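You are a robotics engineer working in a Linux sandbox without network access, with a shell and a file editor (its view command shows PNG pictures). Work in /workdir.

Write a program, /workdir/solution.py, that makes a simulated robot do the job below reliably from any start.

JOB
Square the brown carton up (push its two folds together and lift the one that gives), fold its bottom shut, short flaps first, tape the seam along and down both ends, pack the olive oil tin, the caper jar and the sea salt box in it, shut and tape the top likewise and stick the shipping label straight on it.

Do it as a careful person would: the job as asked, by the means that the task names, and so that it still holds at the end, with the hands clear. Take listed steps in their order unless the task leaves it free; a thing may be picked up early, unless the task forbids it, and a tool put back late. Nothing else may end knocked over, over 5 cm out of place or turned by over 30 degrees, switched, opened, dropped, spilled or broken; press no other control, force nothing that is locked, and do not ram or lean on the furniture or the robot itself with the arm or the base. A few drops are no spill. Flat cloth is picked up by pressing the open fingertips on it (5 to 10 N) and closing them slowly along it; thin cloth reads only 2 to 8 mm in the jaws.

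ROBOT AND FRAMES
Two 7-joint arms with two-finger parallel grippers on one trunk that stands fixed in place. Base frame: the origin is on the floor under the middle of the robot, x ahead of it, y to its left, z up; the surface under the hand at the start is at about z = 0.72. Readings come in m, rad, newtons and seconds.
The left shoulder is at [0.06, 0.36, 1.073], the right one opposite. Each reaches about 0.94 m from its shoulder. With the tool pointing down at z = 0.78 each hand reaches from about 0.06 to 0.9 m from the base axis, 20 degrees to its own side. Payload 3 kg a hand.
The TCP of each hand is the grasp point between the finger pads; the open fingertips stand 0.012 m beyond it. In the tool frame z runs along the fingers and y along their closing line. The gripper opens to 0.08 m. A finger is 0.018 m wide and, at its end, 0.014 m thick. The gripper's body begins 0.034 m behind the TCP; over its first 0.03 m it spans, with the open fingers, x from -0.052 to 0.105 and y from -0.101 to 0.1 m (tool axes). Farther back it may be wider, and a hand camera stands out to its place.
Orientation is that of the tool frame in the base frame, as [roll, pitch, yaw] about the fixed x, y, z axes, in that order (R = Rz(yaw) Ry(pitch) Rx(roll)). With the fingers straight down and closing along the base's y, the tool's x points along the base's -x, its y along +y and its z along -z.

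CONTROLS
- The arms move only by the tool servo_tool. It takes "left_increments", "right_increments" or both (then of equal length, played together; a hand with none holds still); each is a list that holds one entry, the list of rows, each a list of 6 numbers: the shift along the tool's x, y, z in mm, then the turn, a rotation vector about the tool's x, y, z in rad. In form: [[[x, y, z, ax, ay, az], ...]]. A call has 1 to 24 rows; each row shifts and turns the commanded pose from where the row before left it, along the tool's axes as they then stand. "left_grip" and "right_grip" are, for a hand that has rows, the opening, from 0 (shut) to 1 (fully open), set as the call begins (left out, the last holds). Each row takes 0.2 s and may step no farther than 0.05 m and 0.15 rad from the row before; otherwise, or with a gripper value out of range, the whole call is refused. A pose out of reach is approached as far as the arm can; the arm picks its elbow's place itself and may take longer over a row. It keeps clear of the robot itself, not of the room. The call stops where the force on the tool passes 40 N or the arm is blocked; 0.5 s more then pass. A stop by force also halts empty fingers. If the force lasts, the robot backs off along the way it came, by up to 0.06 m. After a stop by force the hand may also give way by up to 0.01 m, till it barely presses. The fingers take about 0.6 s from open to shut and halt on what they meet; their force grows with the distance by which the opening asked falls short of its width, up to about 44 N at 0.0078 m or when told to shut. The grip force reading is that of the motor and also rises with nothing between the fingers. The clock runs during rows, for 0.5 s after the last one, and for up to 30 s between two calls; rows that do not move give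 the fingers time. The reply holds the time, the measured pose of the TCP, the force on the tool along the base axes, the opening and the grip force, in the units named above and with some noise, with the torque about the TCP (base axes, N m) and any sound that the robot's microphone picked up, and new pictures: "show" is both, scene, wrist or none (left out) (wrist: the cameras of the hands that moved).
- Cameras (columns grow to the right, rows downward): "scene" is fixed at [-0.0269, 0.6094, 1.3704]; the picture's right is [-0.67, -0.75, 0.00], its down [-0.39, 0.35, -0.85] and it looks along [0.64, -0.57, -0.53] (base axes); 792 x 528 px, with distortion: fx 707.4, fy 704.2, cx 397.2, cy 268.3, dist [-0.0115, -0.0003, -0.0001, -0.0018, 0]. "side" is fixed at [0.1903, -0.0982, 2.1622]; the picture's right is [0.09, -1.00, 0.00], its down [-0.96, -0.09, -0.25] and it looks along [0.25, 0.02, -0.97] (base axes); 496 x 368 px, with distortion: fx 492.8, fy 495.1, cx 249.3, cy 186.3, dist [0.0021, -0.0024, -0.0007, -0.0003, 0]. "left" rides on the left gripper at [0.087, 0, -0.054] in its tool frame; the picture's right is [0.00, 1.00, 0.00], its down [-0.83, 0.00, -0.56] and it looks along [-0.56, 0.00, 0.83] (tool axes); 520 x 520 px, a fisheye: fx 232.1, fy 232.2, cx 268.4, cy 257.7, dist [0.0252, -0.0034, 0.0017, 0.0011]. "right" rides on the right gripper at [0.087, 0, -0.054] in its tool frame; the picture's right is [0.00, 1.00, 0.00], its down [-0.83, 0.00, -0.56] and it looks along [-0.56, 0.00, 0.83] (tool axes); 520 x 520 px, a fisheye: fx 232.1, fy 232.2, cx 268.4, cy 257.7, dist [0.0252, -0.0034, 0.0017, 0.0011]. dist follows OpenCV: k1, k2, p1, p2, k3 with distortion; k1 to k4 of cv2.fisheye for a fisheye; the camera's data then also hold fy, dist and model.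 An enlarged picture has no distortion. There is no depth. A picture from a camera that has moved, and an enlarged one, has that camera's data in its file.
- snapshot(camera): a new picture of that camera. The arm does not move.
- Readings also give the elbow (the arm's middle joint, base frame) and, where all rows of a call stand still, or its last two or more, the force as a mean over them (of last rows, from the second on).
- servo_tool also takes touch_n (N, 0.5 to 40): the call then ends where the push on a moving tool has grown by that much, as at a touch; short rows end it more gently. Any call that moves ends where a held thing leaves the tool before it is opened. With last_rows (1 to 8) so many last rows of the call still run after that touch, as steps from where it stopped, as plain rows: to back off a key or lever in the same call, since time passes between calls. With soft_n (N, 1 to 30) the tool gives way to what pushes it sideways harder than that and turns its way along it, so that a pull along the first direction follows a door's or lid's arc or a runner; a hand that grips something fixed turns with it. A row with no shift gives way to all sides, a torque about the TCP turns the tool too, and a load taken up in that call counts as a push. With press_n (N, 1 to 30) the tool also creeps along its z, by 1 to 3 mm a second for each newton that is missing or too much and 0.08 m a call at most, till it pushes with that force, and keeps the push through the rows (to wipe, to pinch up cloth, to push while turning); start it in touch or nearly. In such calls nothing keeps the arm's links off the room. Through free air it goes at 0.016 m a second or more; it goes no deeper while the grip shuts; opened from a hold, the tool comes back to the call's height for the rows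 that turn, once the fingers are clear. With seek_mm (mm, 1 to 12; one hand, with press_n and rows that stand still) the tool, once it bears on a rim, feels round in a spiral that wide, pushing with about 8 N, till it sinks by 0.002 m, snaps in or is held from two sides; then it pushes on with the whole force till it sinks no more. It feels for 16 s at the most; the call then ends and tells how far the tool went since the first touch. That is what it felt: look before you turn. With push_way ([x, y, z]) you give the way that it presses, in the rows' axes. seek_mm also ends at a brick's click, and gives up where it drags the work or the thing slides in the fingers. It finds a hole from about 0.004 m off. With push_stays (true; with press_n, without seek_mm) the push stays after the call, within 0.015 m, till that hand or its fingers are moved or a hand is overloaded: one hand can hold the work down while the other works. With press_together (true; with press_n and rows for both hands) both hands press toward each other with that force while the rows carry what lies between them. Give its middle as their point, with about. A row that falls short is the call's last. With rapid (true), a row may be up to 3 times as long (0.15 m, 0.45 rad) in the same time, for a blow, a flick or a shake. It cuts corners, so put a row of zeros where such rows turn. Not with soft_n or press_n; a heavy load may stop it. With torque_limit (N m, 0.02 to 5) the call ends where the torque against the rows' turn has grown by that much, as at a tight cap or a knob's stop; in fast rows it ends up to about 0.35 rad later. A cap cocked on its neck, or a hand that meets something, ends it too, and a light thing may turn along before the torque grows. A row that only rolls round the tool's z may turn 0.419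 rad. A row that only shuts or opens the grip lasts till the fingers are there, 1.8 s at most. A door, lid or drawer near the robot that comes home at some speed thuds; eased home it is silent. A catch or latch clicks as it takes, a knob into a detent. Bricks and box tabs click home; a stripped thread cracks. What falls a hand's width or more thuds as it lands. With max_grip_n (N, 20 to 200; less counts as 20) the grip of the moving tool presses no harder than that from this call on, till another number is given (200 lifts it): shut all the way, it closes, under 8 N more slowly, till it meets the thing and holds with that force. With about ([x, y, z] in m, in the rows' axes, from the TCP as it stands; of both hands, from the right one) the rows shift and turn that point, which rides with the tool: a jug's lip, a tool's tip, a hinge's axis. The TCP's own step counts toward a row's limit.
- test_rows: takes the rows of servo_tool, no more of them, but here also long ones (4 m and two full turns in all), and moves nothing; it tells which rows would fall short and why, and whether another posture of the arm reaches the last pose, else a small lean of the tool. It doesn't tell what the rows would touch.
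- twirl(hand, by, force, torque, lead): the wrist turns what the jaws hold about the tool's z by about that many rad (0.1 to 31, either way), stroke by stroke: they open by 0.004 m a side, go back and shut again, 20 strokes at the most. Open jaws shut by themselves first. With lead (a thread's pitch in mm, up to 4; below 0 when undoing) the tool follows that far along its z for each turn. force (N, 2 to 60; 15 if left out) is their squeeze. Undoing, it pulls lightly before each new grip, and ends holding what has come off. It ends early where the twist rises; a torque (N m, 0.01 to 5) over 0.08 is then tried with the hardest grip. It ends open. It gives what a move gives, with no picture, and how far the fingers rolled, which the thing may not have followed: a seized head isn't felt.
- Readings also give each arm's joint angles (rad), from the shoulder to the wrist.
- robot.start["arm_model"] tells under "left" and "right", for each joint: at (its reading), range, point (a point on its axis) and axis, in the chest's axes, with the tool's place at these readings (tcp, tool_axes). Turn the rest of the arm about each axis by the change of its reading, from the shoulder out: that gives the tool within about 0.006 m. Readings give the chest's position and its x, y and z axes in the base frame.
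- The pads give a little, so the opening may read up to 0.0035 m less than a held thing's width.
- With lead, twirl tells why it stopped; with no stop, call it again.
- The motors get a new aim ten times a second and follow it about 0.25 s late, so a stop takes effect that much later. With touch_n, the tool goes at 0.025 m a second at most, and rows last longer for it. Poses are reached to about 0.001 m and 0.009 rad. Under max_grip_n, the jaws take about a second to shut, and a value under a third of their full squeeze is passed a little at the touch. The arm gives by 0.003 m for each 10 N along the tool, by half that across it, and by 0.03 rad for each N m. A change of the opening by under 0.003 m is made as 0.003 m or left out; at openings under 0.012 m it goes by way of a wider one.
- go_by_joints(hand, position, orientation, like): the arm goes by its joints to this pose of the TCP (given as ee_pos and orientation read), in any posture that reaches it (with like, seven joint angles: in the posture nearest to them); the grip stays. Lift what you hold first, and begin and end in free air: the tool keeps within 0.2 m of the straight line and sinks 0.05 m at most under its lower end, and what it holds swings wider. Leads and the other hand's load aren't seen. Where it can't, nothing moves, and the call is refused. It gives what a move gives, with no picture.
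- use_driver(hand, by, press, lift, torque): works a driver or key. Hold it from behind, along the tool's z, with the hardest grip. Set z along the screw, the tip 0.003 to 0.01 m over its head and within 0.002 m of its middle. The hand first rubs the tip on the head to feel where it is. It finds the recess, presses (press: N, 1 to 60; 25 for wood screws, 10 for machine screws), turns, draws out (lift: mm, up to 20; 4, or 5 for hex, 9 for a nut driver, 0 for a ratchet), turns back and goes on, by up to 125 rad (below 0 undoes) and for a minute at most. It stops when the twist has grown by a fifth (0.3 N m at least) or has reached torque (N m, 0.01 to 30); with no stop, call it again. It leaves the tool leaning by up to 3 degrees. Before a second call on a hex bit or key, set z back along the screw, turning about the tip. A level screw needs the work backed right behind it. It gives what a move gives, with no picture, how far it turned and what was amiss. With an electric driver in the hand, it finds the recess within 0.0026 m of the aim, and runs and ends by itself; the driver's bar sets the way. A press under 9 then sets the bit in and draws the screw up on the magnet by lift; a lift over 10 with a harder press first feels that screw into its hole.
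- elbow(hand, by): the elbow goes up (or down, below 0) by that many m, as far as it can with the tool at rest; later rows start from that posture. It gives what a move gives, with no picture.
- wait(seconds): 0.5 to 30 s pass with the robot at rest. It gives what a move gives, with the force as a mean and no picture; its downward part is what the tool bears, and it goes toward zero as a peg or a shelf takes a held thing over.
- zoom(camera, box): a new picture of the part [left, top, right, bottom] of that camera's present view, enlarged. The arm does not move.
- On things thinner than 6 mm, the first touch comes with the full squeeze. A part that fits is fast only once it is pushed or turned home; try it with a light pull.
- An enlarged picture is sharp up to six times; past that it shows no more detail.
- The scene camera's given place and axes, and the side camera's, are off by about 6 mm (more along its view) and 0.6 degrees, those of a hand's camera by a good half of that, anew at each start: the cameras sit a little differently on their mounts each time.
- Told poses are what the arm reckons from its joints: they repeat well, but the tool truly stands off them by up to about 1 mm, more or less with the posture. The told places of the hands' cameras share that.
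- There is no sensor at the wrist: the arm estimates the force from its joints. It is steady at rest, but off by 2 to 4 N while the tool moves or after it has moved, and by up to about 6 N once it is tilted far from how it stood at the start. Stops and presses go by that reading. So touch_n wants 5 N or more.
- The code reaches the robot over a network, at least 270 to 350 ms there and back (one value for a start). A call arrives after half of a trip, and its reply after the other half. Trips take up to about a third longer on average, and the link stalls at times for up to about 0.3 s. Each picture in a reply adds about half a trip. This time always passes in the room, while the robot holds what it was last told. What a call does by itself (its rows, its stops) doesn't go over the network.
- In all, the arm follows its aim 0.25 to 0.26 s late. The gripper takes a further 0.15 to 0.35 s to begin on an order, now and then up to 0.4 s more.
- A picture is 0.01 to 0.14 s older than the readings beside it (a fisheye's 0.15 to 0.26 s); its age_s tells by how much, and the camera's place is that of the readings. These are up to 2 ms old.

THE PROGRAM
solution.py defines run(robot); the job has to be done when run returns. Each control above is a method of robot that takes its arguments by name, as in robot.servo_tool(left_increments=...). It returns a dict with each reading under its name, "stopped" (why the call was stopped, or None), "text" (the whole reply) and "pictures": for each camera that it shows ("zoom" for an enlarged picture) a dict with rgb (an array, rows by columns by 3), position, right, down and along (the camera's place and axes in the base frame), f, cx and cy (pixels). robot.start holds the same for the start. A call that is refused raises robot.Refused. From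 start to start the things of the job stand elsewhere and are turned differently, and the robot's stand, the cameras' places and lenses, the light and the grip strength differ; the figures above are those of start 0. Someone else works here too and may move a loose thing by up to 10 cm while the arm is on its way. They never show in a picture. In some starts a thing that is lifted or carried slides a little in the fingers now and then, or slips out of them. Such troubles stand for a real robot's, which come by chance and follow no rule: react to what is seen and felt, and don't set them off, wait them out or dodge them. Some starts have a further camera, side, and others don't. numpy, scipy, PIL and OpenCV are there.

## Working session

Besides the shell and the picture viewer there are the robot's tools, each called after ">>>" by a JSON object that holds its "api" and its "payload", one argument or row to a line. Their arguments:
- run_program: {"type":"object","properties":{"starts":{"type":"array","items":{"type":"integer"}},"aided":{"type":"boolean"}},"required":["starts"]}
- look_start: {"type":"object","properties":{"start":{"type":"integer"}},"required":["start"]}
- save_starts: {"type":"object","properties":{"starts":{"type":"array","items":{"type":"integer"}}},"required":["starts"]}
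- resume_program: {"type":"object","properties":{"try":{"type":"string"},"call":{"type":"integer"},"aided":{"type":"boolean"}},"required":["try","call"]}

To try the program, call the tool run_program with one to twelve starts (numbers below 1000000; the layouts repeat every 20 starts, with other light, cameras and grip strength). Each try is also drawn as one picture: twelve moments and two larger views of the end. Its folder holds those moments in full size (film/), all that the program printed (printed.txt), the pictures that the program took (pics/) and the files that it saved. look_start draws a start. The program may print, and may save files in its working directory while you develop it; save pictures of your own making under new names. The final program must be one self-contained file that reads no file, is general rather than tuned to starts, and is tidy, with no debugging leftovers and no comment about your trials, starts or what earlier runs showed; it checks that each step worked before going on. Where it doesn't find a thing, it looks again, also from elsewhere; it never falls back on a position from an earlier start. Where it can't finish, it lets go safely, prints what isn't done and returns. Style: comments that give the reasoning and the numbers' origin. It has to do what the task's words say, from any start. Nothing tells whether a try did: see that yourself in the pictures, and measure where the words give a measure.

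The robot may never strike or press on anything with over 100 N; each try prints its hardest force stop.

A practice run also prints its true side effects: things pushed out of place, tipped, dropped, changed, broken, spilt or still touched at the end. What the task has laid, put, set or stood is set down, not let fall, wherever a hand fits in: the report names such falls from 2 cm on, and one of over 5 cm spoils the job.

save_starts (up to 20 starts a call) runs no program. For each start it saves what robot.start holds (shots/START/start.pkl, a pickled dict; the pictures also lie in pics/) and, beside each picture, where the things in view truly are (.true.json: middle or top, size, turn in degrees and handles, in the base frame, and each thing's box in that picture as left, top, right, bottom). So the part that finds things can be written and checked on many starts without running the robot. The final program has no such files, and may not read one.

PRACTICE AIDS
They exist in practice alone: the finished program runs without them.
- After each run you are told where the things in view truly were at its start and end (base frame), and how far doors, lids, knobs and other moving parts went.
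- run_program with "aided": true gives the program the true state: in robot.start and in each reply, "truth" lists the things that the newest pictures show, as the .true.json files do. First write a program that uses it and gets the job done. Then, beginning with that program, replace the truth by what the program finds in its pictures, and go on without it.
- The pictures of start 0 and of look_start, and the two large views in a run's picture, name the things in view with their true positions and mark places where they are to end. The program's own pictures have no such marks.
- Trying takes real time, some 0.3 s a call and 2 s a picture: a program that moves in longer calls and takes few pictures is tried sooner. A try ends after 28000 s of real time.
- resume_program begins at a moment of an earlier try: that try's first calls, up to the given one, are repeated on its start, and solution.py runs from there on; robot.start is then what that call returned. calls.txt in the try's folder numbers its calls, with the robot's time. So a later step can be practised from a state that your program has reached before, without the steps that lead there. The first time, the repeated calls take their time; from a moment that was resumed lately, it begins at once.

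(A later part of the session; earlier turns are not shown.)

```bash
cd /workdir/dev; cat src/e_room.py
```

```text
# ---------------------------------------------------------------- room to work

def dots(blocks, spacing=0.015):
    """Points all over the surfaces of these blocks."""
    points = []
    for corner, *edges in blocks:
        ticks = [np.linspace(0, 1, int(np.linalg.norm(edge) / spacing) + 2) for edge in edges]
        grid = np.stack(np.meshgrid(*ticks), -1).reshape(-1, 3)
        points.append(corner + grid[(grid % 1 == 0).any(1)] @ edges)
    return np.vstack(points)


# In tool axes, from the robot's description and its pictures: the body, the
# plug opposite the camera, the camera, and the wrist behind them.
HAND = dots(np.vstack([cuboid((0, 0, -0.044), (0.05, 0.202, 0.02)), cuboid((0, 0, -0.08), (0.064, 0.202, 0.045)),
                       cuboid((-0.04, 0, -0.075), (0.024, 0.04, 0.05)), cuboid((0.0875, 0, -0.054), (0.035, 0.036, 0.036))]))
WRIST = dots(cuboid((0, 0, -0.19), (0.1, 0.1, 0.17)), 0.03)
FINGER = dots(np.vstack([cuboid((0, 0.007, 0), (0.018, 0.014, 0.024)), cuboid((0, 0.013, -0.025), (0.021, 0.026, 0.018))]))
GUN_BODY = np.vstack([cuboid((0, 0, 0), (0.13, 0.022, 0.032)), disc(GUN_ROLL, 0.055, 0.058),
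                      cuboid((0.2, -0.015, 0), (0.09, 0.04, 0.058), rot(Z, -30))])


def hand_dots(poses, opening=OPEN):
    finger = FINGER + Y * opening / 2
    local = np.vstack([HAND, WRIST, finger, finger * (1, -1, 1)])
    return np.vstack([position + local @ turn.T for position, turn in poses])


def thinned(*clouds):
    """One point for each cube of 8 mm, and only those lower than the leaflet's top, the highest thing there."""
    points = np.vstack(clouds)
    points = points[points[:, 2] < TABLE + 0.28]
    return points[np.unique(np.round(points / 0.008), axis=0, return_index=True)[1]]


def prism(place, x, y, top, corners=4):
    """An upright solid as the rows (normal, offset) of its faces; x and y are half its sides."""
    faces = [(*Z, top)]
    for k in range(corners):
        normal = rot(Z, place.yaw + 360 * k / corners) @ X
        faces.append((*normal, normal @ place.origin + (y if k % 2 else x)))
    return np.array(faces)


def good_solid(name, place):
    length, width, height = GOODS[name]
    if name == TIN:                             # its spout stands out by 12 mm at +x
        return prism(place.shifted(0.006, 0), length / 2 + 0.006, width / 2, TABLE + height)
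    return prism(place, length / 2, width / 2, TABLE + height, 8 if name == JAR else 4)


def gap(points, solid):
    return float((points @ solid[:, :3].T - solid[:, 3]).max(1).min()) if len(points) else 1.0


def nearness(room):
    """Coming within 20 mm of a thing costs more the nearer it is, and 4 mm is too near."""
    return (max(0.02 - room, 0) / 0.008) ** 2 + 100 * (room < 0.004)


CARRY = TABLE + 0.26                        # the TCP's height when it carries a good over the upright flaps

# What it costs to set a good aside: the larger, the harder it is to find room for it.
PRICES = {JAR: 3, SALT: 5, TIN: 7}

# What to do, the goods that are in its way, the points that it passes through, and its cost.
Plan = collections.namedtuple('Plan', 'choice blocking points cost')


class Room:
    """Where the things on the table stand, and how near a set of points comes to them."""

    def __init__(self, front, left, right):
        self.front, self.left, self.right = front, left, right
        self.goods, self.gun, self.label, self.leaflet = {}, None, None, None
        self.stuck = set()                      # goods for which there is no other place

    def on_table(self, x, y, margin=0.0):
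        return self.front + margin < x < self.front + 0.7 - margin and self.right + margin < y < self.left - margin

    def solids(self):
        slope = vec(-0.8, 0, 0.6)               # the leaflet leans back by 37 degrees
        foot, left, right = self.leaflet or (self.front + 0.4, self.left - 0.25, self.right)
        return {
            'leaflet': np.array([(*slope, slope @ vec(foot, 0, TABLE)), (*Y, left), (*-Y, -right), (*Z, TABLE + 0.265)]),
            # The feeder, with the label that juts out of it.
            'feeder': prism(self.label.shifted(0.0275, 0), 0.0595, 0.06, LABEL_Z),
            'label': np.vstack([prism(self.label, LABEL_L / 2, LABEL_W / 2, LABEL_Z), (*-Z, 0.003 - LABEL_Z)]),
            'roll': prism(self.gun.shifted(*GUN_ROLL[:2]), 0.055, 0.055, TABLE + 0.058, 8),
            'handle': prism(self.gun, 0.065, 0.012, TABLE + 0.046),
            'nose': prism(self.gun.shifted(0.2, -0.015, -30), 0.045, 0.02, TABLE + 0.058),
            # On the next table low lids lie from 0.055 m beyond the edge on, and tall pots from 0.125 m.
            'lids': np.array([(*-Y, -self.left - 0.055), (*Z, TABLE + 0.026)]),
            'pots': np.array([(*-Y, -self.left - 0.125), (*Z, TABLE + 0.1)]),
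            **{name: good_solid(name, place) for name, place in self.goods.items()}}

    @staticmethod
    def gaps(points, solids):
        low = points[points[:, 2] < TABLE + 0.13]
        return {name: gap(points if name == 'leaflet' else low, solid) for name, solid in solids.items()}

    def choose(self, options, skip=(), extra=None, dearer=1.0, later=None):
        """The best of (cost, choice, points) options, where points is a function; returns a Plan.

        Goods may be in the way at a price, since they can be set aside. later
        tells what a choice will cost in later steps.
        """
        solids = {name: solid for name, solid in {**self.solids(), **(extra or {})}.items() if name not in skip}
        prices = {name: price * dearer for name, price in PRICES.items() if name not in self.stuck}
        best = Plan(None, [], None, 50.0)
        for cost, choice, points in sorted(options, key=lambda option: option[0]):
            if cost >= best.cost:
                break
            points, blocking = points(), []
            for name, room in self.gaps(points, solids).items():
                price = prices.get(name, math.inf) + max(0.004 - room, 0) / 0.01
                if price < nearness(room):
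                    blocking.append(name)
                cost += min(price, nearness(room))
            if cost < best.cost and later:
                cost += later(choice)
            if cost < best.cost:
                best = Plan(choice, blocking, points, cost)
        return best


def around(place, reach, step=0.01):
    ticks = np.arange(-reach, reach + 1e-6, step)
    return [(place.origin[0] + x, place.origin[1] + y) for x in ticks for y in ticks]


def between(a, b, count):
    return [Place(*(a.numbers + (b.numbers - a.numbers) * k), a.origin[2]) for k in np.linspace(0, 1, count)]


def sweep(cloud, *places):
    return lambda: np.vstack([place.level(0).spread(cloud) for place in places])


def carton_dots(rim, lower, skew=0, long=0):
    return dots(standing_carton(rim, lower)(vec(0, 0, 0, skew, 0, long, 0, long)), 0.02)


def taping_way(box):
    """The gun's frames where it reaches farthest out."""
    r = ROLLER_R
    return [gun_at(box, *spot) for spot in ((END + r + 0.012, -0.04, -25), (END + r + 0.012, 0.02, -18), (END, r, -25),
                                            (-END - r, -0.052, 72), (-END - 0.03, -0.052, 40))]


class Clouds:
    """All that the carton, the hands and the gun pass through in each step, about a place at the origin."""

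    def __init__(self):
        here = Place(0, 0, 0)
        upended, upright = here.level(RIM_UPENDED), here.level(RIM_UPRIGHT)
        self.flat = thinned(dots(lying_carton(vec(0, 0, 0, 2)), 0.02))
        self.squaring = thinned(
            self.flat, dots(lying_carton(vec(0, -SQUARE_DRIFT, 0, 60)), 0.02),
            hand_dots([pose for rise, slack in ((2, 0.021), (14, 0), (25, 0), (40, 0), (56, 0), (60, 0.02))
                       for pose in squaring(here, rise, slack)], 0.05),
            hand_dots([level_pinch(here, vec(x, -SQUARE_DRIFT - 0.07, TABLE + 0.125), 0) for x in (-0.1, -0.15)], 0.04))
        self.upended = thinned(carton_dots(RIM_UPENDED, 0))
        self.skewed = thinned(self.upended, carton_dots(RIM_UPENDED, 0, skew=32),
                              hand_dots([short_push(upended, s, bend) for s in (1, -1) for bend in (0, 150)]))
        gun = dots(GUN_BODY, 0.02)
        taping = [np.vstack([origin + gun @ axes.T for origin, axes in taping_way(box)]
                            + [hand_dots([hold_side(box, -0.008), long_press(box, 1, 90), long_press(box, -1, 90)])])
                  for box in (upended, upright)]
        self.bottom = thinned(self.upended, taping[0])
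        self.holding = {box.origin[2]: np.vstack([dots(standing_carton(box.origin[2], 90)(vec(0, 0, 0, 0, 90, 90, 90, 90)), 0.02),
                                                  hand_dots([hold_long(box, 0)])]) for box in (upended, upright)}
        self.top = thinned(taping[1], *(carton_dots(RIM_UPRIGHT, 90, long=bend) for bend in (-90, -115, -140)),
                           hand_dots([splaying(upright, s, -140) for s in (1, -1)], 0.06))
        clamps = [clamping(upended, s, room) for s in (1, -1) for room in (0, 0.03)]
        middle = upended.level(RIM_UPENDED - HEIGHT / 2)
        self.clamping = thinned(self.upended, hand_dots(clamps, 0.05))
        self.on_end = thinned(dots(carton_on_end(np.zeros(7)), 0.02), hand_dots(
            [carried(pose, middle.origin, quarter_turn(middle, here.level(TABLE + END)))[-1] for pose in clamps], 0.05))
        self.nudging = thinned(dots(cuboid((0, 0, TABLE + 0.053), (2 * END, 0.148, 0.106)), 0.02),
                               hand_dots([nudging(upright, s, room) for s in (1, -1) for room in (0, 0.02)]))


def taping_places(room, clouds, rim):
    """(cost, place) where the right arm can roll the gun over the carton and down both ends.

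    By the arm's model that takes 0.42 to 0.48 m from its shoulder: nearer, the
    gun's handle meets the arm, farther, the arm is stretched. The seam has to
    point somewhat left of the line from the shoulder, the more so the nearer.
    The hand that fetches the gun has to get past the carton and the hand that holds it shut.
    """
    fetching = prism(room.gun.shifted(0.005, 0), 0.085, 0.112, CLEAR + 1)
    for distance, bearing in itertools.product(np.arange(0.42, 0.481, 0.01), np.arange(4, 42, 1.5)):
        x, y, _ = SHOULDER[RIGHT] + rot(Z, bearing) @ X * distance
        place = Place(x, y, 24 + 0.7 * bearing - 130 * (distance - 0.44))
        overhang = room.front + 0.1 - x         # the roller presses 0.085 m before the middle
        cost = ((distance - 0.445) / 0.025) ** 2 + ((bearing - 21) / 14) ** 2 + (max(overhang + 0.02, 0) / 0.02) ** 2
        if overhang < 0.015:
            yield cost + nearness(gap(sweep(clouds.holding[rim], place)(), fetching)), place


def pinching_room(flat, swing):
    """How far the left arm is from its limits when it comes to pinch the risen carton's flap.

    By test_rows its wrist meets the trunk before x = 0.09 and the right arm's base beyond
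    y = -0.21, and flips where the hand points less than 30 degrees off the arm's line.
    """
    x, y, _ = backed(level_pinch(flat, flat.at(-0.145, -SQUARE_DRIFT - 0.06), swing), 0.207)[0]
    line = math.degrees(math.atan2(y - SHOULDER[LEFT][1], x - SHOULDER[LEFT][0]))
    return min(x - 0.09, y + 0.21, (flat.yaw + swing - line - 30) * 0.004, 0.06 - y)


def plan_squaring(room, clouds, flat):
    """Where to slide the flat carton so that both hands fit at its folds, and the left one can then turn it."""
    def passing(place):
        # At the start it may lie nearer to a thing than is otherwise allowed.
        return np.vstack([sweep(clouds.squaring, place)(), sweep(clouds.flat * (0.97, 0.97, 1), *between(flat, place, 4)[1:])()])

    options, fold = [], -HALF_L - 2 * HALF_W
    for (x, y), turn in itertools.product(around(flat, 0.15, 0.015), (0, -10, 10, -20, 20, -30, 30, -45, 45)):
        place = Place(x, y, flat.yaw + turn)
        if abs(place.yaw) < 36 and all(room.on_table(*place.at(-HEIGHT / 2, side)[:2]) for side in (HALF_L, fold)):
            spare = min(max(pinching_room(place, swing) for swing in SWINGS), elbow_room(RIGHT, place.at(0, fold)))
            way = place.apart(flat) + abs(turn) * 0.004
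            cost = (way > 0.001) * 0.6 + way / 0.08 + (max(0.04 - spare, 0) / 0.025) ** 2 + (place.yaw / 30) ** 2
            if spare > 0.003:
                options.append((cost, place, lambda place=place: passing(place)))
    return room.choose(options)


def plan_sliding(room, flat, goal):
    """Where on the flat carton, and turned how, the two hands clear the things beside it."""
    places, swings = between(flat, goal, 4), (0, 45, -45, 90, -90)
    options = []
    for stance in itertools.product((0, 0.05), (0, 0.025, -0.025), swings, swings):
        spare = min(elbow_room(RIGHT, sliding(place, -1, stance)[0]) for place in places)
        options.append((np.abs(stance) @ (10, 20, 0.005, 0.005) + (max(0.02 - spare, 0) / 0.012) ** 2, stance,
                        lambda stance=stance: hand_dots([sliding(place, s, stance) for place in places for s in (1, -1)])))
    return room.choose(options)


def plan_bottom(room, clouds):
    """Where to tape the bottom; from there the carton is also turned on the spot to yaw 0."""
    def turning(place):
        return np.vstack([sweep(clouds.bottom, place)(),
                          sweep(clouds.upended, *between(place, Place(*place.origin[:2], 0), 4)[1:])()])
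    return room.choose([(cost, place, lambda place=place: turning(place))
                        for cost, place in taping_places(room, clouds, RIM_UPENDED)])


def plan_short_flaps(room, clouds, station):
    """Near the station, with the seam across the robot so that each hand has one end."""
    def shifting(place):
        return np.vstack([sweep(clouds.skewed, place)(), sweep(clouds.upended, *between(place, station, 5)[1:-1])()])
    places = [Place(x, y, yaw) for x, y in around(station, 0.08, 0.02) for yaw in (70, 80, 90) if x > room.front + 0.1]
    return room.choose([((place.apart(station) / 0.06) ** 2 + abs(place.yaw - 80) / 30, place,
                         lambda place=place: shifting(place)) for place in places])


def plan_clamping(room, clouds, station):
    """The smooth fingers can turn the carton and push it across its seam, but not along it."""
    places = [Place(*station.origin[:2], yaw).shifted(0, aside)
              for yaw in (0, -10, 10) for aside in np.arange(-0.1, 0.121, 0.01)]
    return room.choose([(place.apart(station) / 0.08 + abs(place.yaw) / 15, place, sweep(clouds.clamping, place))
                        for place in places])


def plan_on_end(room, clouds, near):
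    places = [Place(x, y, yaw) for x, y in around(near, 0.12, 0.015) for yaw in (-10, 0) if x > max(room.front + 0.06, 0.42)]
    return room.choose([((place.apart(near) / 0.1) ** 2 + (max(0.5 - place.origin[0], 0) / 0.08) ** 2 + abs(place.yaw + 10) / 40,
                         place, sweep(clouds.on_end, place)) for place in places])


def plan_top(room, clouds):
    """Where to pack the carton and tape its top; its splayed flaps should leave room to take the goods."""
    return room.choose([(cost, place, sweep(clouds.top, place)) for cost, place in taping_places(room, clouds, RIM_UPRIGHT)
                        if stretch(LEFT, top_grip(place, CARRY, 0)) < 0.703],
                       later=lambda box: sum(min(PRICES[name], crowding(room, name, place, box))
                                             for name, place in room.goods.items()))


def plan_labelling(room, clouds, box):
    """Where to push the shut carton so that the hand gets past it to the label."""
    fetching = hand_dots(sum(label_way(room.label), []), 0.04)
    options = []
    for yaw, aside in itertools.product(box.yaw + vec(0, -15, 15, -30, -45), np.arange(-0.2, 0.201, 0.01)):
        place = Place(*box.origin[:2], yaw, RIM_UPRIGHT).shifted(0, aside)
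        room_left = gap(fetching, prism(place, END, HALF_W + BOARD, RIM_UPRIGHT + BOARD))
        if room_left > 0.012 and room.on_table(*place.origin[:2], 0.08):
            way = abs(aside) + abs(yaw - box.yaw) * 0.003
            if way < 0.001:
                return Plan(box, [], None, 0)
            turned = Place(*box.origin[:2], yaw)
            options.append((way / 0.08 + max(0.03 - room_left, 0) / 0.01, place,
                            sweep(clouds.nudging, *between(box, turned, 3), *between(turned, place, 4)[1:])))
    return room.choose(options)


# How each good is taken and laid in. The hand's body is wider than the carton, so the
# fingertips stop 0.06 m over its floor, and the camera keeps them in its near half.
# The tin is held off its middle, no farther than a 21 N grip bears, picked with a
# lean and laid in without, so that its far end touches down first. The jar comes
# down along the near wall, past the tin, with the hand leaning away from the short
# flap. The salt box lies on the tin. way: x, height and lean of the fingertips.
Packing = collections.namedtuple('Packing', 'behind depth lean force way')
PACKING = {TIN: Packing(0.036, 0.015, -15, 36, ((-0.018, 0.12, 0), (-0.018, 0.082, 0), (-0.005, 0.068, 0), (-0.005, 0.062, 0))),
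           JAR: Packing(0, 0.015, 16, 25, ((-0.053, 0.16, 26), (-0.069, 0.13, 26), (-0.073, 0.09, 22), (-0.072, 0.069, 16))),
           SALT: Packing(0.012, 0.017, 0, 20, ((-0.005, 0.125, 0), (-0.005, 0.072, 0)))}


def good_grip(name, place, turn, lean, roll, packing):
    """The hand at a good, its camera turned so far from the good's x; at the middle unless it is for packing.

    A roll lifts one end of the hand's body over a neighbour; the good tips with the jaws as they shut.
    A tin whose spout will point at the jar has to lie 6 mm farther from it.
    """
    behind = PACKING[name].behind + 0.006 * (name == TIN and turn == 180) if packing else 0
    return top_grip(place.shifted(0, 0, turn).shifted(-behind, 0), TABLE + GOODS[name][2] - PACKING[name].depth, lean, roll)


def reaching(pose):
    """The cost and the points of the left hand's coming down to this pose; its elbow folds no more at a stretch of 0.2 m."""
    fold = min(stretch(LEFT, raised(pose, up)) for up in (0, 0.05, 0.1, 0.15, 0.2))
    if fold < 0.205 or not (within_reach(LEFT, pose) and within_reach(LEFT, raised(pose, 0.1))):
        return None
    return (abs(yaw_of(LEFT, pose[1]) + 110) / 150 + max(0.24 - fold, 0) / 0.02,
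            lambda: hand_dots([pose, raised(pose, 0.03), raised(pose, 0.06)], 0.074))


def grips(name, place, packing):
    """Options for taking a good; their choice is (turn, lean, roll)."""
    for grip in itertools.product(range(0, 360, 15 if name == JAR else 180),
                                  [PACKING[name].lean] if packing else (0, 15, -15, 28, -28),
                                  (0, 8, -8, 15, -15) if name == SALT else (0,)):
        way = reaching(good_grip(name, place, *grip, packing))
        if way:
            yield way[0] + abs(grip[1]) / 30 + abs(grip[2]) / 8, grip, way[1]


def plan_pick(room, name, carton, packing):
    """How to take a good; carton is the solid to keep off."""
    return room.choose(grips(name, room.goods[name], packing), skip=(name,), extra={'carton': carton},
                       dearer=2 if packing else math.inf)


def open_carton(box):
    """With its long flaps splayed."""
    return prism(box, END, HALF_W + BOARD + FLAP, RIM_UPRIGHT + 0.025)


def crowding(room, name, place, box):
    """What it costs to pack a good from that place into the carton there, the other goods left out."""
    return room.choose(grips(name, place, True), skip=GOODS, extra={'carton': open_carton(box)}).cost


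def plan_parking(room, name, grip, carton, needed, wanted, box):
    """Where to set a good down: off the needed points, if possible off the wanted ones, and handy for packing at box."""
    start = room.goods[name]
    body = dots(cuboid((0, 0, TABLE + 0.03), (*vec(*GOODS[name][:2]) + 0.02, 0.06)))
    needed, wanted = (points[points[:, 2] < TABLE + 0.09] for points in (needed, wanted))
    options = []
    for x, y, turn in itertools.product(np.arange(room.front + 0.03, 0.8, 0.015), np.arange(room.left - 0.03, -0.2, -0.015),
                                        range(-90, 91, 45 if name == JAR else 22)):
        place = Place(x, y, start.yaw + turn)
        solid, put = good_solid(name, place), reaching(good_grip(name, place, *grip[:2], 0, False))
        cost = put and place.apart(start) / 0.25 + put[0] + nearness(gap(needed, solid) - 0.004)
        if put and cost < 50:
            options.append((cost + min(nearness(gap(wanted, solid)), 3), place,
                            lambda place=place, put=put: np.vstack([put[1](), sweep(body, place)()])))
    return room.choose(options, skip=(name,), extra={'carton': carton}, dearer=math.inf,
                       later=lambda place: crowding(room, name, place, box))
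```

```bash
cd /workdir/dev; sed -n 1,400p src/f_job.py
```

```text
# ---------------------------------------------------------------- the job

# The ways that the carton stands, in their order: its model, the height of its Place, how far the
# numbers of its shape (rise, or skew and bends) may be from what is expected, and the shapes that it rests in.
Posture = collections.namedtuple('Posture', 'model z spread shapes')
SHUT = (0, 90, 90, 90, 90)
POSTURES = {'lying': Posture(lying_carton, TABLE, (8,), ((2,), (22,), (40,), (59,))),
            'upended': Posture(standing_carton(RIM_UPENDED, 0), RIM_UPENDED, (6, 15, 10, 15, 10),
                               ((31, 0, 0, 0, 0), (0, 82, 0, 82, 0), (0, 88, 45, 88, 45), SHUT)),
            'on end': Posture(carton_on_end, TABLE + END, (4, 4, 4, 4), ((0, 0, 0, 0),)),
            'upright': Posture(standing_carton(RIM_UPRIGHT, 90), RIM_UPRIGHT, (2, 15, 10, 15, 10),
                               ((0, 0, 0, 0, 0), (0, 0, -77, 0, -77), (0, 55, 0, 55, 0), (0, 60, 25, 60, 25), SHUT))}
TRIES = 4


class Job:
    def __init__(self, robot):
        self.arms, self.clouds, self.eyes = Arms(robot), Clouds(), {}
        self.room = self.posture = self.box = self.shape = self.last_views = None
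        self.station = self.packing_place = self.wanted = None
        self.put_back = None                    # while something is held: how to be rid of it safely
        self.doubted = None                     # where the carton stood when it last seemed to have moved

    # ------------------------------------------------------------ troubles

    def do(self, name, step):
        """Do a step; after a trouble, let go, look where things are now and do it again from there."""
        postures = list(POSTURES)[list(POSTURES).index(self.posture):][:2] if self.posture else []
        self.doubted = None
        for attempt in range(TRIES):
            try:
                if attempt and postures:
                    self.find_carton(postures)
                return step()
            except Trouble as trouble:
                print(f'{name}: {trouble}')
                self.let_go()
        raise Trouble(f'{name} failed {TRIES} times')

    def let_go(self):
        arms = self.arms
        put_back, self.put_back = self.put_back, None
        try:
            if put_back:
                put_back()
        except Trouble:
            self.set_down(*(hand for hand in HANDS if arms.reading[hand + '_finger_force'] > 10))
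        for hand in HANDS:
            with contextlib.suppress(Trouble):
                if arms.aim[hand][0][2] < CLEAR - 0.1:
                    arms.move(**{hand: backed(arms.aim[hand], 0.05)}, step=0.01)
        # One arm may be in the other's way till it has risen itself.
        for hand in HANDS * 2:
            with contextlib.suppress(Trouble):
                arms.rise(hand)

    def set_down(self, *hands):
        """Lower what these hands hold till it bears on something, and open them."""
        arms = self.arms
        with contextlib.suppress(Trouble):
            if hands:
                drop = TABLE + 0.02 - min(arms.aim[hand][0][2] for hand in hands)
                arms.move(**{hand: raised(arms.aim[hand], drop) for hand in hands}, step=0.005, touch_n=7)
        for hand in hands:
            arms.grip(hand, min(OPEN, arms.opening(hand) + 0.025))

    # ------------------------------------------------------------ looking

    def view(self, hand):
        picture = self.arms.call('snapshot', camera=hand)['pictures'][hand]
        if hand not in self.eyes:
            self.eyes[hand] = Eye(picture['rgb'])
        return View(picture, self.eyes[hand])

    def views_round(self, point, hands=HANDS):
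        """Pictures of a point from the left and from the right; the hand that is over it makes way first."""
        self.arms.rise(*hands)
        for hand in sorted(hands, key=lambda hand: math.dist(self.arms.aim[hand][0][:2], point[:2])):
            self.arms.ease(hand, vantage(point, 35 + 90 * SIDE[hand]))
        return [self.view(hand) for hand in hands]

    def seek(self, what, find, hand, near):
        """find(views) from over the place where a thing was, and failing that from higher up and other sides."""
        bearing = math.degrees(math.atan2(*(SHOULDER[hand] - near)[1::-1]))
        for turn, out, up in ((0, 0.06, 0.24), (0, 0.12, 0.4), (60, 0.1, 0.36), (-60, 0.1, 0.36)):
            pose = vantage(vec(*near[:2], TABLE), bearing + turn, out, up, lean=0)
            while not within_reach(hand, pose) and out < 0.4:
                out += 0.02
                pose = vantage(vec(*near[:2], TABLE), bearing + turn, out, up, lean=0)
            with contextlib.suppress(Trouble):
                self.arms.ease(hand, pose)
            view = self.view(hand)
            place = find([view])
            if place:
                return place, view
        raise Trouble(f'the {what} is nowhere to be seen')

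    def expect(self, posture, place, shape):
        self.posture, self.box, self.shape = posture, place.level(POSTURES[posture].z), vec(*shape)

    def carton_blocks(self):
        return POSTURES[self.posture].model(vec(*self.box.numbers, *self.shape))

    def carton_solid(self):
        corners = self.box.local(dots(self.carton_blocks(), 1))
        low, high = corners.min(0), corners.max(0)
        return prism(self.box.shifted(*(low + high)[:2] / 2), *(high - low)[:2] / 2, self.box.origin[2] + high[2])

    def locate(self, posture, guess, views):
        # Shut flaps show no edges of their own, and those of the tape would mislead them.
        spread = np.where(guess[3:] > 89, 0.01, posture.spread)
        return fit(posture.model, guess, (0.02, 0.02, 5, *spread), views, 'card', reaches=(16, 12, 8, 5, 3, 2, 2))

    def see_carton(self, hands=HANDS, views=None):
        """Measure the carton, which has to be about as expected; returns the views."""
        corners = dots(self.carton_blocks(), 1)
        views = views or self.views_round(vec(*corners.mean(0)[:2], np.clip(corners[:, 2].max(), TABLE + 0.05, RIM_UPENDED)), hands)
        numbers, agree = self.locate(POSTURES[self.posture], vec(*self.box.numbers, *self.shape), views)
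        if agree < 0.43:
            raise Trouble('the carton is not as expected')
        self.expect(self.posture, Place(*numbers[:3]), numbers[3:])
        self.last_views = views
        return views

    def find_carton(self, postures):
        """Search for the carton in these postures: round where it was, then round the middle of the table."""
        room = self.room
        for near in (self.box, Place(room.front + 0.2, (room.left + room.right) / 2, self.box.yaw)):
            views = self.views_round(vec(*near.origin[:2], RIM_UPENDED))
            found = [(*self.locate(POSTURES[name], guess, views), name) for name in postures for shape in POSTURES[name].shapes
                     for guess in (vec(*near.numbers, *shape), *likeliest(POSTURES[name].model, shape, near, views))]
            numbers, agree, name = max(found, key=lambda result: result[1])
            if agree > 0.45:
                self.expect(name, Place(*numbers[:3]), numbers[3:])
                self.see_carton()
                return
        raise Trouble('the carton is nowhere to be seen')

    def check_carton(self, *hands):
        """Look from where these hands are: someone may have moved the carton while they were on their way.

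        So near, a picture shows little of it. A doubt is therefore raised only once for a place, which is then measured anew.
        """
        views, expected = [self.view(hand) for hand in hands], vec(*self.box.numbers, *self.shape)
        numbers, agree = fit(POSTURES[self.posture].model, expected, (0.01, 0.01, 3, *np.ones_like(self.shape)),
                             views, 'card', reaches=(12, 6, 3, 2))
        shifted = agree > 0.45 and Place(*numbers[:3]).apart(self.box) > 0.008
        if shifted or agree < 0.33 or bare_share(self.carton_blocks(), views) > 0.3:
            if not self.doubted or self.doubted.apart(self.box) > 0.004:
                self.doubted = self.box
                raise Trouble('the carton seems to have been moved')

    def hover(self, grip, **poses):
        self.arms.go(grip=grip, rest=1, **poses)
        self.check_carton(*poses)

    def survey(self):
        arms = self.arms
        arms.go(left=(vec(0.55, 0.1, 1.2), down(0)), right=(vec(0.55, -0.4, 1.2), down(0)), grip=OPEN, rest=1)
        wide = [self.view(hand) for hand in HANDS]
        self.room = room = Room(*find_table(wide))
        middle = vec(room.front + 0.2, (room.left + room.right) / 2, TABLE)
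        flat = (find_flat_carton(wide[:1], room.on_table) or find_flat_carton(wide[1:], room.on_table)
                or self.seek('carton', lambda views: find_flat_carton(views, room.on_table), RIGHT, middle)[0])
        # Seen with the hands turned in several ways, the carton tells how the cameras sit on them.
        near = self.views_round(flat.at(0, -HALF_W, 0.05))
        for eye in self.eyes.values():
            eye.mount[:] = 0
        numbers, agree = fit(lying_carton, vec(*flat.numbers, 2), (0.02, 0.02, 5, 0.1), wide + near, 'card', calibrate=True)
        if agree < 0.6:
            raise Trouble('the pictures of the carton do not agree')
        self.expect('lying', Place(*numbers[:3]), numbers[3:])

        def found(what, find, hand, aside):
            place = find(wide[hand == RIGHT:][:1]) or find(wide + near)
            if not place:
                arms.park(LEFT if hand == RIGHT else RIGHT)
                place = self.seek(what, find, hand, middle + vec(0.08, aside, 0))[0]
            return place
        room.gun = found('tape gun', lambda views: find_gun(views, room.on_table), RIGHT, -0.28)
        room.label = found('label', lambda views: find_label(views, room.on_table), LEFT, 0.15)
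        for name in GOODS:
            room.goods[name] = found(name, lambda views: find_good(name, views, room.on_table), LEFT, 0.28)
        room.goods[TIN] = spout_ahead(room.goods[TIN], wide + near)
        room.leaflet = find_leaflet(wide[1], room) or find_leaflet(wide[0], room)
        bottom, top = plan_bottom(room, self.clouds), plan_top(room, self.clouds)
        if bottom.choice is None or top.choice is None:
            raise Trouble('there is no room to tape the carton')
        self.station, self.packing_place = bottom.choice, top.choice
        plans = bottom, top, plan_short_flaps(room, self.clouds, self.station), plan_clamping(room, self.clouds, self.station)
        self.wanted = np.vstack([plan.points for plan in plans if plan.choice])

    # ------------------------------------------------------------ the goods

    def cleared(self, planner, *arguments):
        """The planner's choice, with the goods that are in its way set aside."""
        self.room.stuck = set()
        while True:
            plan = planner(self.room, *arguments)
            if plan.choice is None:
                raise Trouble(f'there is no room ({planner.__name__})')
            stuck = next((name for name in plan.blocking if not self.set_aside(name, plan.points)), None)
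            if not stuck:
                return plan.choice
            self.room.stuck.add(stuck)

    def see_good(self, name):
        goods = self.room.goods
        self.arms.park(RIGHT)
        place, view = self.seek(name, lambda views: find_good(name, views, self.room.on_table), LEFT, goods[name].origin)
        goods[name] = Place(*place.origin[:2], wrap(place.yaw, goods[name].yaw, 180))
        if name == TIN:
            goods[name] = spout_ahead(goods[name], [view])
        return view

    def take(self, name, view, grip, packing):
        """Grip the good that was just found in this view, and lift it off the table."""
        arms, goods = self.arms, self.room.goods
        pose = good_grip(name, goods[name], *grip, packing)
        arms.go(left=raised(pose, 0.2), grip=0.074)
        # Someone may move it while the hand is on its way, so the last look is from 12 mm over it.
        for height in (0.09, PACKING[name].depth + 0.012):
            arms.move(left=raised(pose, height), step=0.02, rest=2)
            place = refit(good_model(name, GOODS[name]), goods[name], GOOD_TINTS[name], view, self.view(LEFT))
            if not place:
                raise Trouble(f'the {name} has been moved')
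            goods[name], pose = place, good_grip(name, place, *grip, packing)
        if arms.move(left=pose, step=CREEP, touch_n=7)['stopped']:
            raise Trouble(f'a finger met something at the {name}')
        self.put_back = lambda: self.put_on_table(name, good_grip(name, place, *grip[:2], 0, packing), CARRY)
        arms.grip(LEFT, 0, max_grip_n=PACKING[name].force)
        arms.move(left=raised(pose, 0.03), step=0.01)
        self.check_held(name)

    def check_held(self, name):
        if abs(self.arms.opening(LEFT) - GOODS[name][1]) > 0.006:
            self.put_back = None
            self.arms.grip(LEFT, 0.074, max_grip_n=200)
            raise Trouble(f'the {name} is not between the fingers')

    def put(self, name, way, height, early):
        """Carry a good over at that height and set it down along way.

        If it has slid in the fingers it touches before the way's end, but by no more than early.
        """
        arms = self.arms
        arms.move(left=raised(arms.aim[LEFT], height - arms.aim[LEFT][0][2]), step=0.03)
        self.check_held(name)
        arms.go(left=raised(way[0], height - way[0][0][2]), step=0.03, turn=0.1)
        self.check_held(name)
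        arms.move(left=way[0], step=0.015, touch_n=12)
        arms.move(left=way[1:], step=CREEP, turn=0.03, touch_n=10)
        self.check_held(name)
        if arms.pose(LEFT)[0][2] > way[-1][0][2] + early:
            arms.move(left=way[0], step=0.01)
            raise Trouble(f'the {name} met something on its way down')
        self.put_back = None
        arms.grip(LEFT, GOODS[name][1] + 0.007, max_grip_n=200)
        arms.move(left=way[0], step=0.01)
        arms.rise(LEFT)

    def put_on_table(self, name, pose, height, early=math.inf):
        self.put(name, [raised(pose, 0.05), raised(pose, 0.001)], height, early)

    def set_aside(self, name, needed):
        """Move a good off the needed points; False if it can't be taken or has nowhere to go."""
        room = self.room
        view = self.see_good(name)
        grip = plan_pick(room, name, self.carton_solid(), False).choice
        spot = grip and plan_parking(room, name, grip, self.carton_solid(), needed, self.wanted, self.packing_place).choice
        if spot:
            self.take(name, view, grip, False)
            self.put_on_table(name, good_grip(name, spot, *grip[:2], 0, False), TABLE + 0.2, 0.016)
            room.goods[name] = spot
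        return bool(spot)

    def pack(self, name):
        room = self.room
        # On a second try it may be in the carton already.
        if not lies_in(name, self.box, self.last_views):
            view = self.see_good(name)
            plan = plan_pick(room, name, open_carton(self.box), True)
            if plan.choice is None or plan.blocking:
                if plan.choice is None:
                    self.set_aside(name, dots(self.carton_blocks()))
                self.cleared(plan_pick, name, open_carton(self.box), True)
                view = self.see_good(name)
                plan = plan_pick(room, name, open_carton(self.box), True)
            if plan.choice is None or plan.blocking:
                raise Trouble(f'the hand does not fit at the {name}')
            self.take(name, view, plan.choice, True)
            box = self.box
            self.put(name, [top_grip(box.shifted(x, 0), TABLE + z, lean) for x, z, lean in PACKING[name].way], CARRY, 0.014)
            # A wall may hide it, but it was held down to the floor, so it is in there unless the carton was elsewhere.
            views = self.see_carton()
            if self.box.apart(box) > 0.02 and not lies_in(name, self.box, views):
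                raise Trouble(f'the {name} is not in the carton')
        del room.goods[name]

    # ------------------------------------------------------------ squaring and turning

    def slide_flat(self):
        """Slide the flat carton, under both hands, to where they fit at its folds."""
        arms = self.arms
        for _ in range(5):
            goal = self.cleared(plan_squaring, self.clouds, self.box)
            flat = self.box
            if goal.apart(flat) < 0.001 and abs(goal.yaw - flat.yaw) < 1:
                return
            stance = self.cleared(plan_sliding, flat, goal)

            def hands(s, at):
                return sliding(at[0], s, stance, at[1])
            self.hover(OPEN, left=hands(1, (flat, 0.1)), right=hands(-1, (flat, 0.1)))
            arms.both(hands, [(flat, 0.02)], step=0.02, rest=1)
            self.check_carton(*HANDS)
            arms.both(hands, [(flat, 0)], step=CREEP, rest=1)
            arms.both(hands, [(place, 0) for place in between(flat, goal, 5)[1:]], step=0.01, turn=0.05, rest=1)
            arms.both(hands, [(goal, 0.02)], step=0.01)
            self.box = goal
            self.see_carton()
        raise Trouble('the flat carton does not slide')

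    def square(self):
        arms = self.arms
        if self.shape[0] < 6:
            self.slide_flat()
        start = self.shape[0]
        if start >= 45:
            return
        flat = self.box.shifted(0, drift(start))

        def hands(s, at):
            return squaring(flat, *at)[s < 0]
        self.hover(0.05, left=raised(hands(1, (start, 0.021)), 0.1), right=raised(hands(-1, (start, 0.021)), 0.1))
        arms.both(lambda s, z: raised(hands(s, (start, 0.021)), z), [0.02], step=0.02, rest=1)
        self.check_carton(*HANDS)
        arms.both(hands, [(start, 0.021)], step=0.005)
        arms.both(hands, [(start, 0)], step=0.002, rest=2)
        # The creases spring back by half, so the walls go to 121 degrees to rest at about 60.
        rises = [rise for rise in (*range(3, 10), *range(10, 71, 2), *range(73, 122, 3)) if rise > start]
        arms.both(hands, [(rise, 0) for rise in (*rises, *range(118, 69, -3), 67, 64, 62, 60)])
        arms.move(left=moved(arms.aim[LEFT], flat.y * 0.02 + Z * 0.01),
                  right=moved(arms.aim[RIGHT], -flat.y * 0.03 - Z * 0.005), step=CREEP)
        arms.move(left=moved(arms.aim[LEFT], flat.y * 0.02 + Z * 0.15), right=moved(arms.aim[RIGHT], -flat.y * 0.03 + Z * 0.08))
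        self.expect('lying', flat.shifted(0, -SQUARE_DRIFT), [59])
        self.see_carton()
        if self.shape[0] < 45:
            raise Trouble('the carton did not rise')

    def pinch_flap(self):
        self.put_back = lambda: self.set_down(LEFT)
        self.arms.grip(LEFT, 0)
        self.check_flap()

    def check_flap(self):
        if not 0.0015 < self.arms.opening(LEFT) < 0.008:
            self.put_back = None
            self.arms.grip(LEFT, 0.03)
            raise Trouble('the flap is not between the fingers')

    def tip_over(self, middle, point, end):
        """Pinch the level flap at point and swing the carton under the hand, from middle to end."""
        arms = self.arms
        arms.park(RIGHT)
        arms.ease(LEFT, (vec(max(point[0] - 0.03, 0.38), max(point[1] + 0.1, -0.1), CLEAR), down(-90)))
        way = quarter_turn(middle, end)
        for swing in SWINGS:
            pinch = level_pinch(middle, point, swing)
            before = moved(pinch, -middle.x * 0.045)
            approach = [(before[0] + middle.axes @ vec(-0.02, 0.1, 0.15), rot(middle.y, 40) @ pinch[1]), before]
            if arms.can(LEFT, [*approach, pinch, *carried(pinch, middle.origin, way)]):
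                break
        else:
            raise Trouble('the arm cannot turn the carton from where it is')
        self.hover(0.04, left=approach)
        arms.move(left=pinch, step=SLOW)
        self.pinch_flap()
        poses = carried(pinch, middle.origin, way)
        for part in (poses[:2], poses[2:]):
            arms.move(left=part, step=0.018, turn=0.1)
            self.check_flap()
        arms.move(left=raised(arms.aim[LEFT], -0.011), step=0.003, rest=1)
        self.put_back = None
        arms.grip(LEFT, 0.03)
        arms.move(left=raised(arms.aim[LEFT], 0.05), step=0.02)

    def upend(self):
        if self.posture != 'lying':
            return
        self.square()
        goal = self.cleared(plan_short_flaps, self.clouds, self.station)
        flat, rise = self.box, math.radians(self.shape[0])
        lean = vec(0, -math.cos(rise), math.sin(rise)) * HALF_W
        middle = flat.shifted(0, lean[1]).level(TABLE + BOARD + lean[2])
        point = flat.at(*(2 * lean + vec(0.021 - HEIGHT / 2 - FLAP, 0.017, 1.5 * BOARD)))
        self.tip_over(middle, point, goal.shifted(0, 0, -90).level(RIM_UPENDED - HEIGHT / 2))
        self.expect('upended', goal, [90 - self.shape[0], 0, 0, 0, 0])
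        self.see_carton()
```

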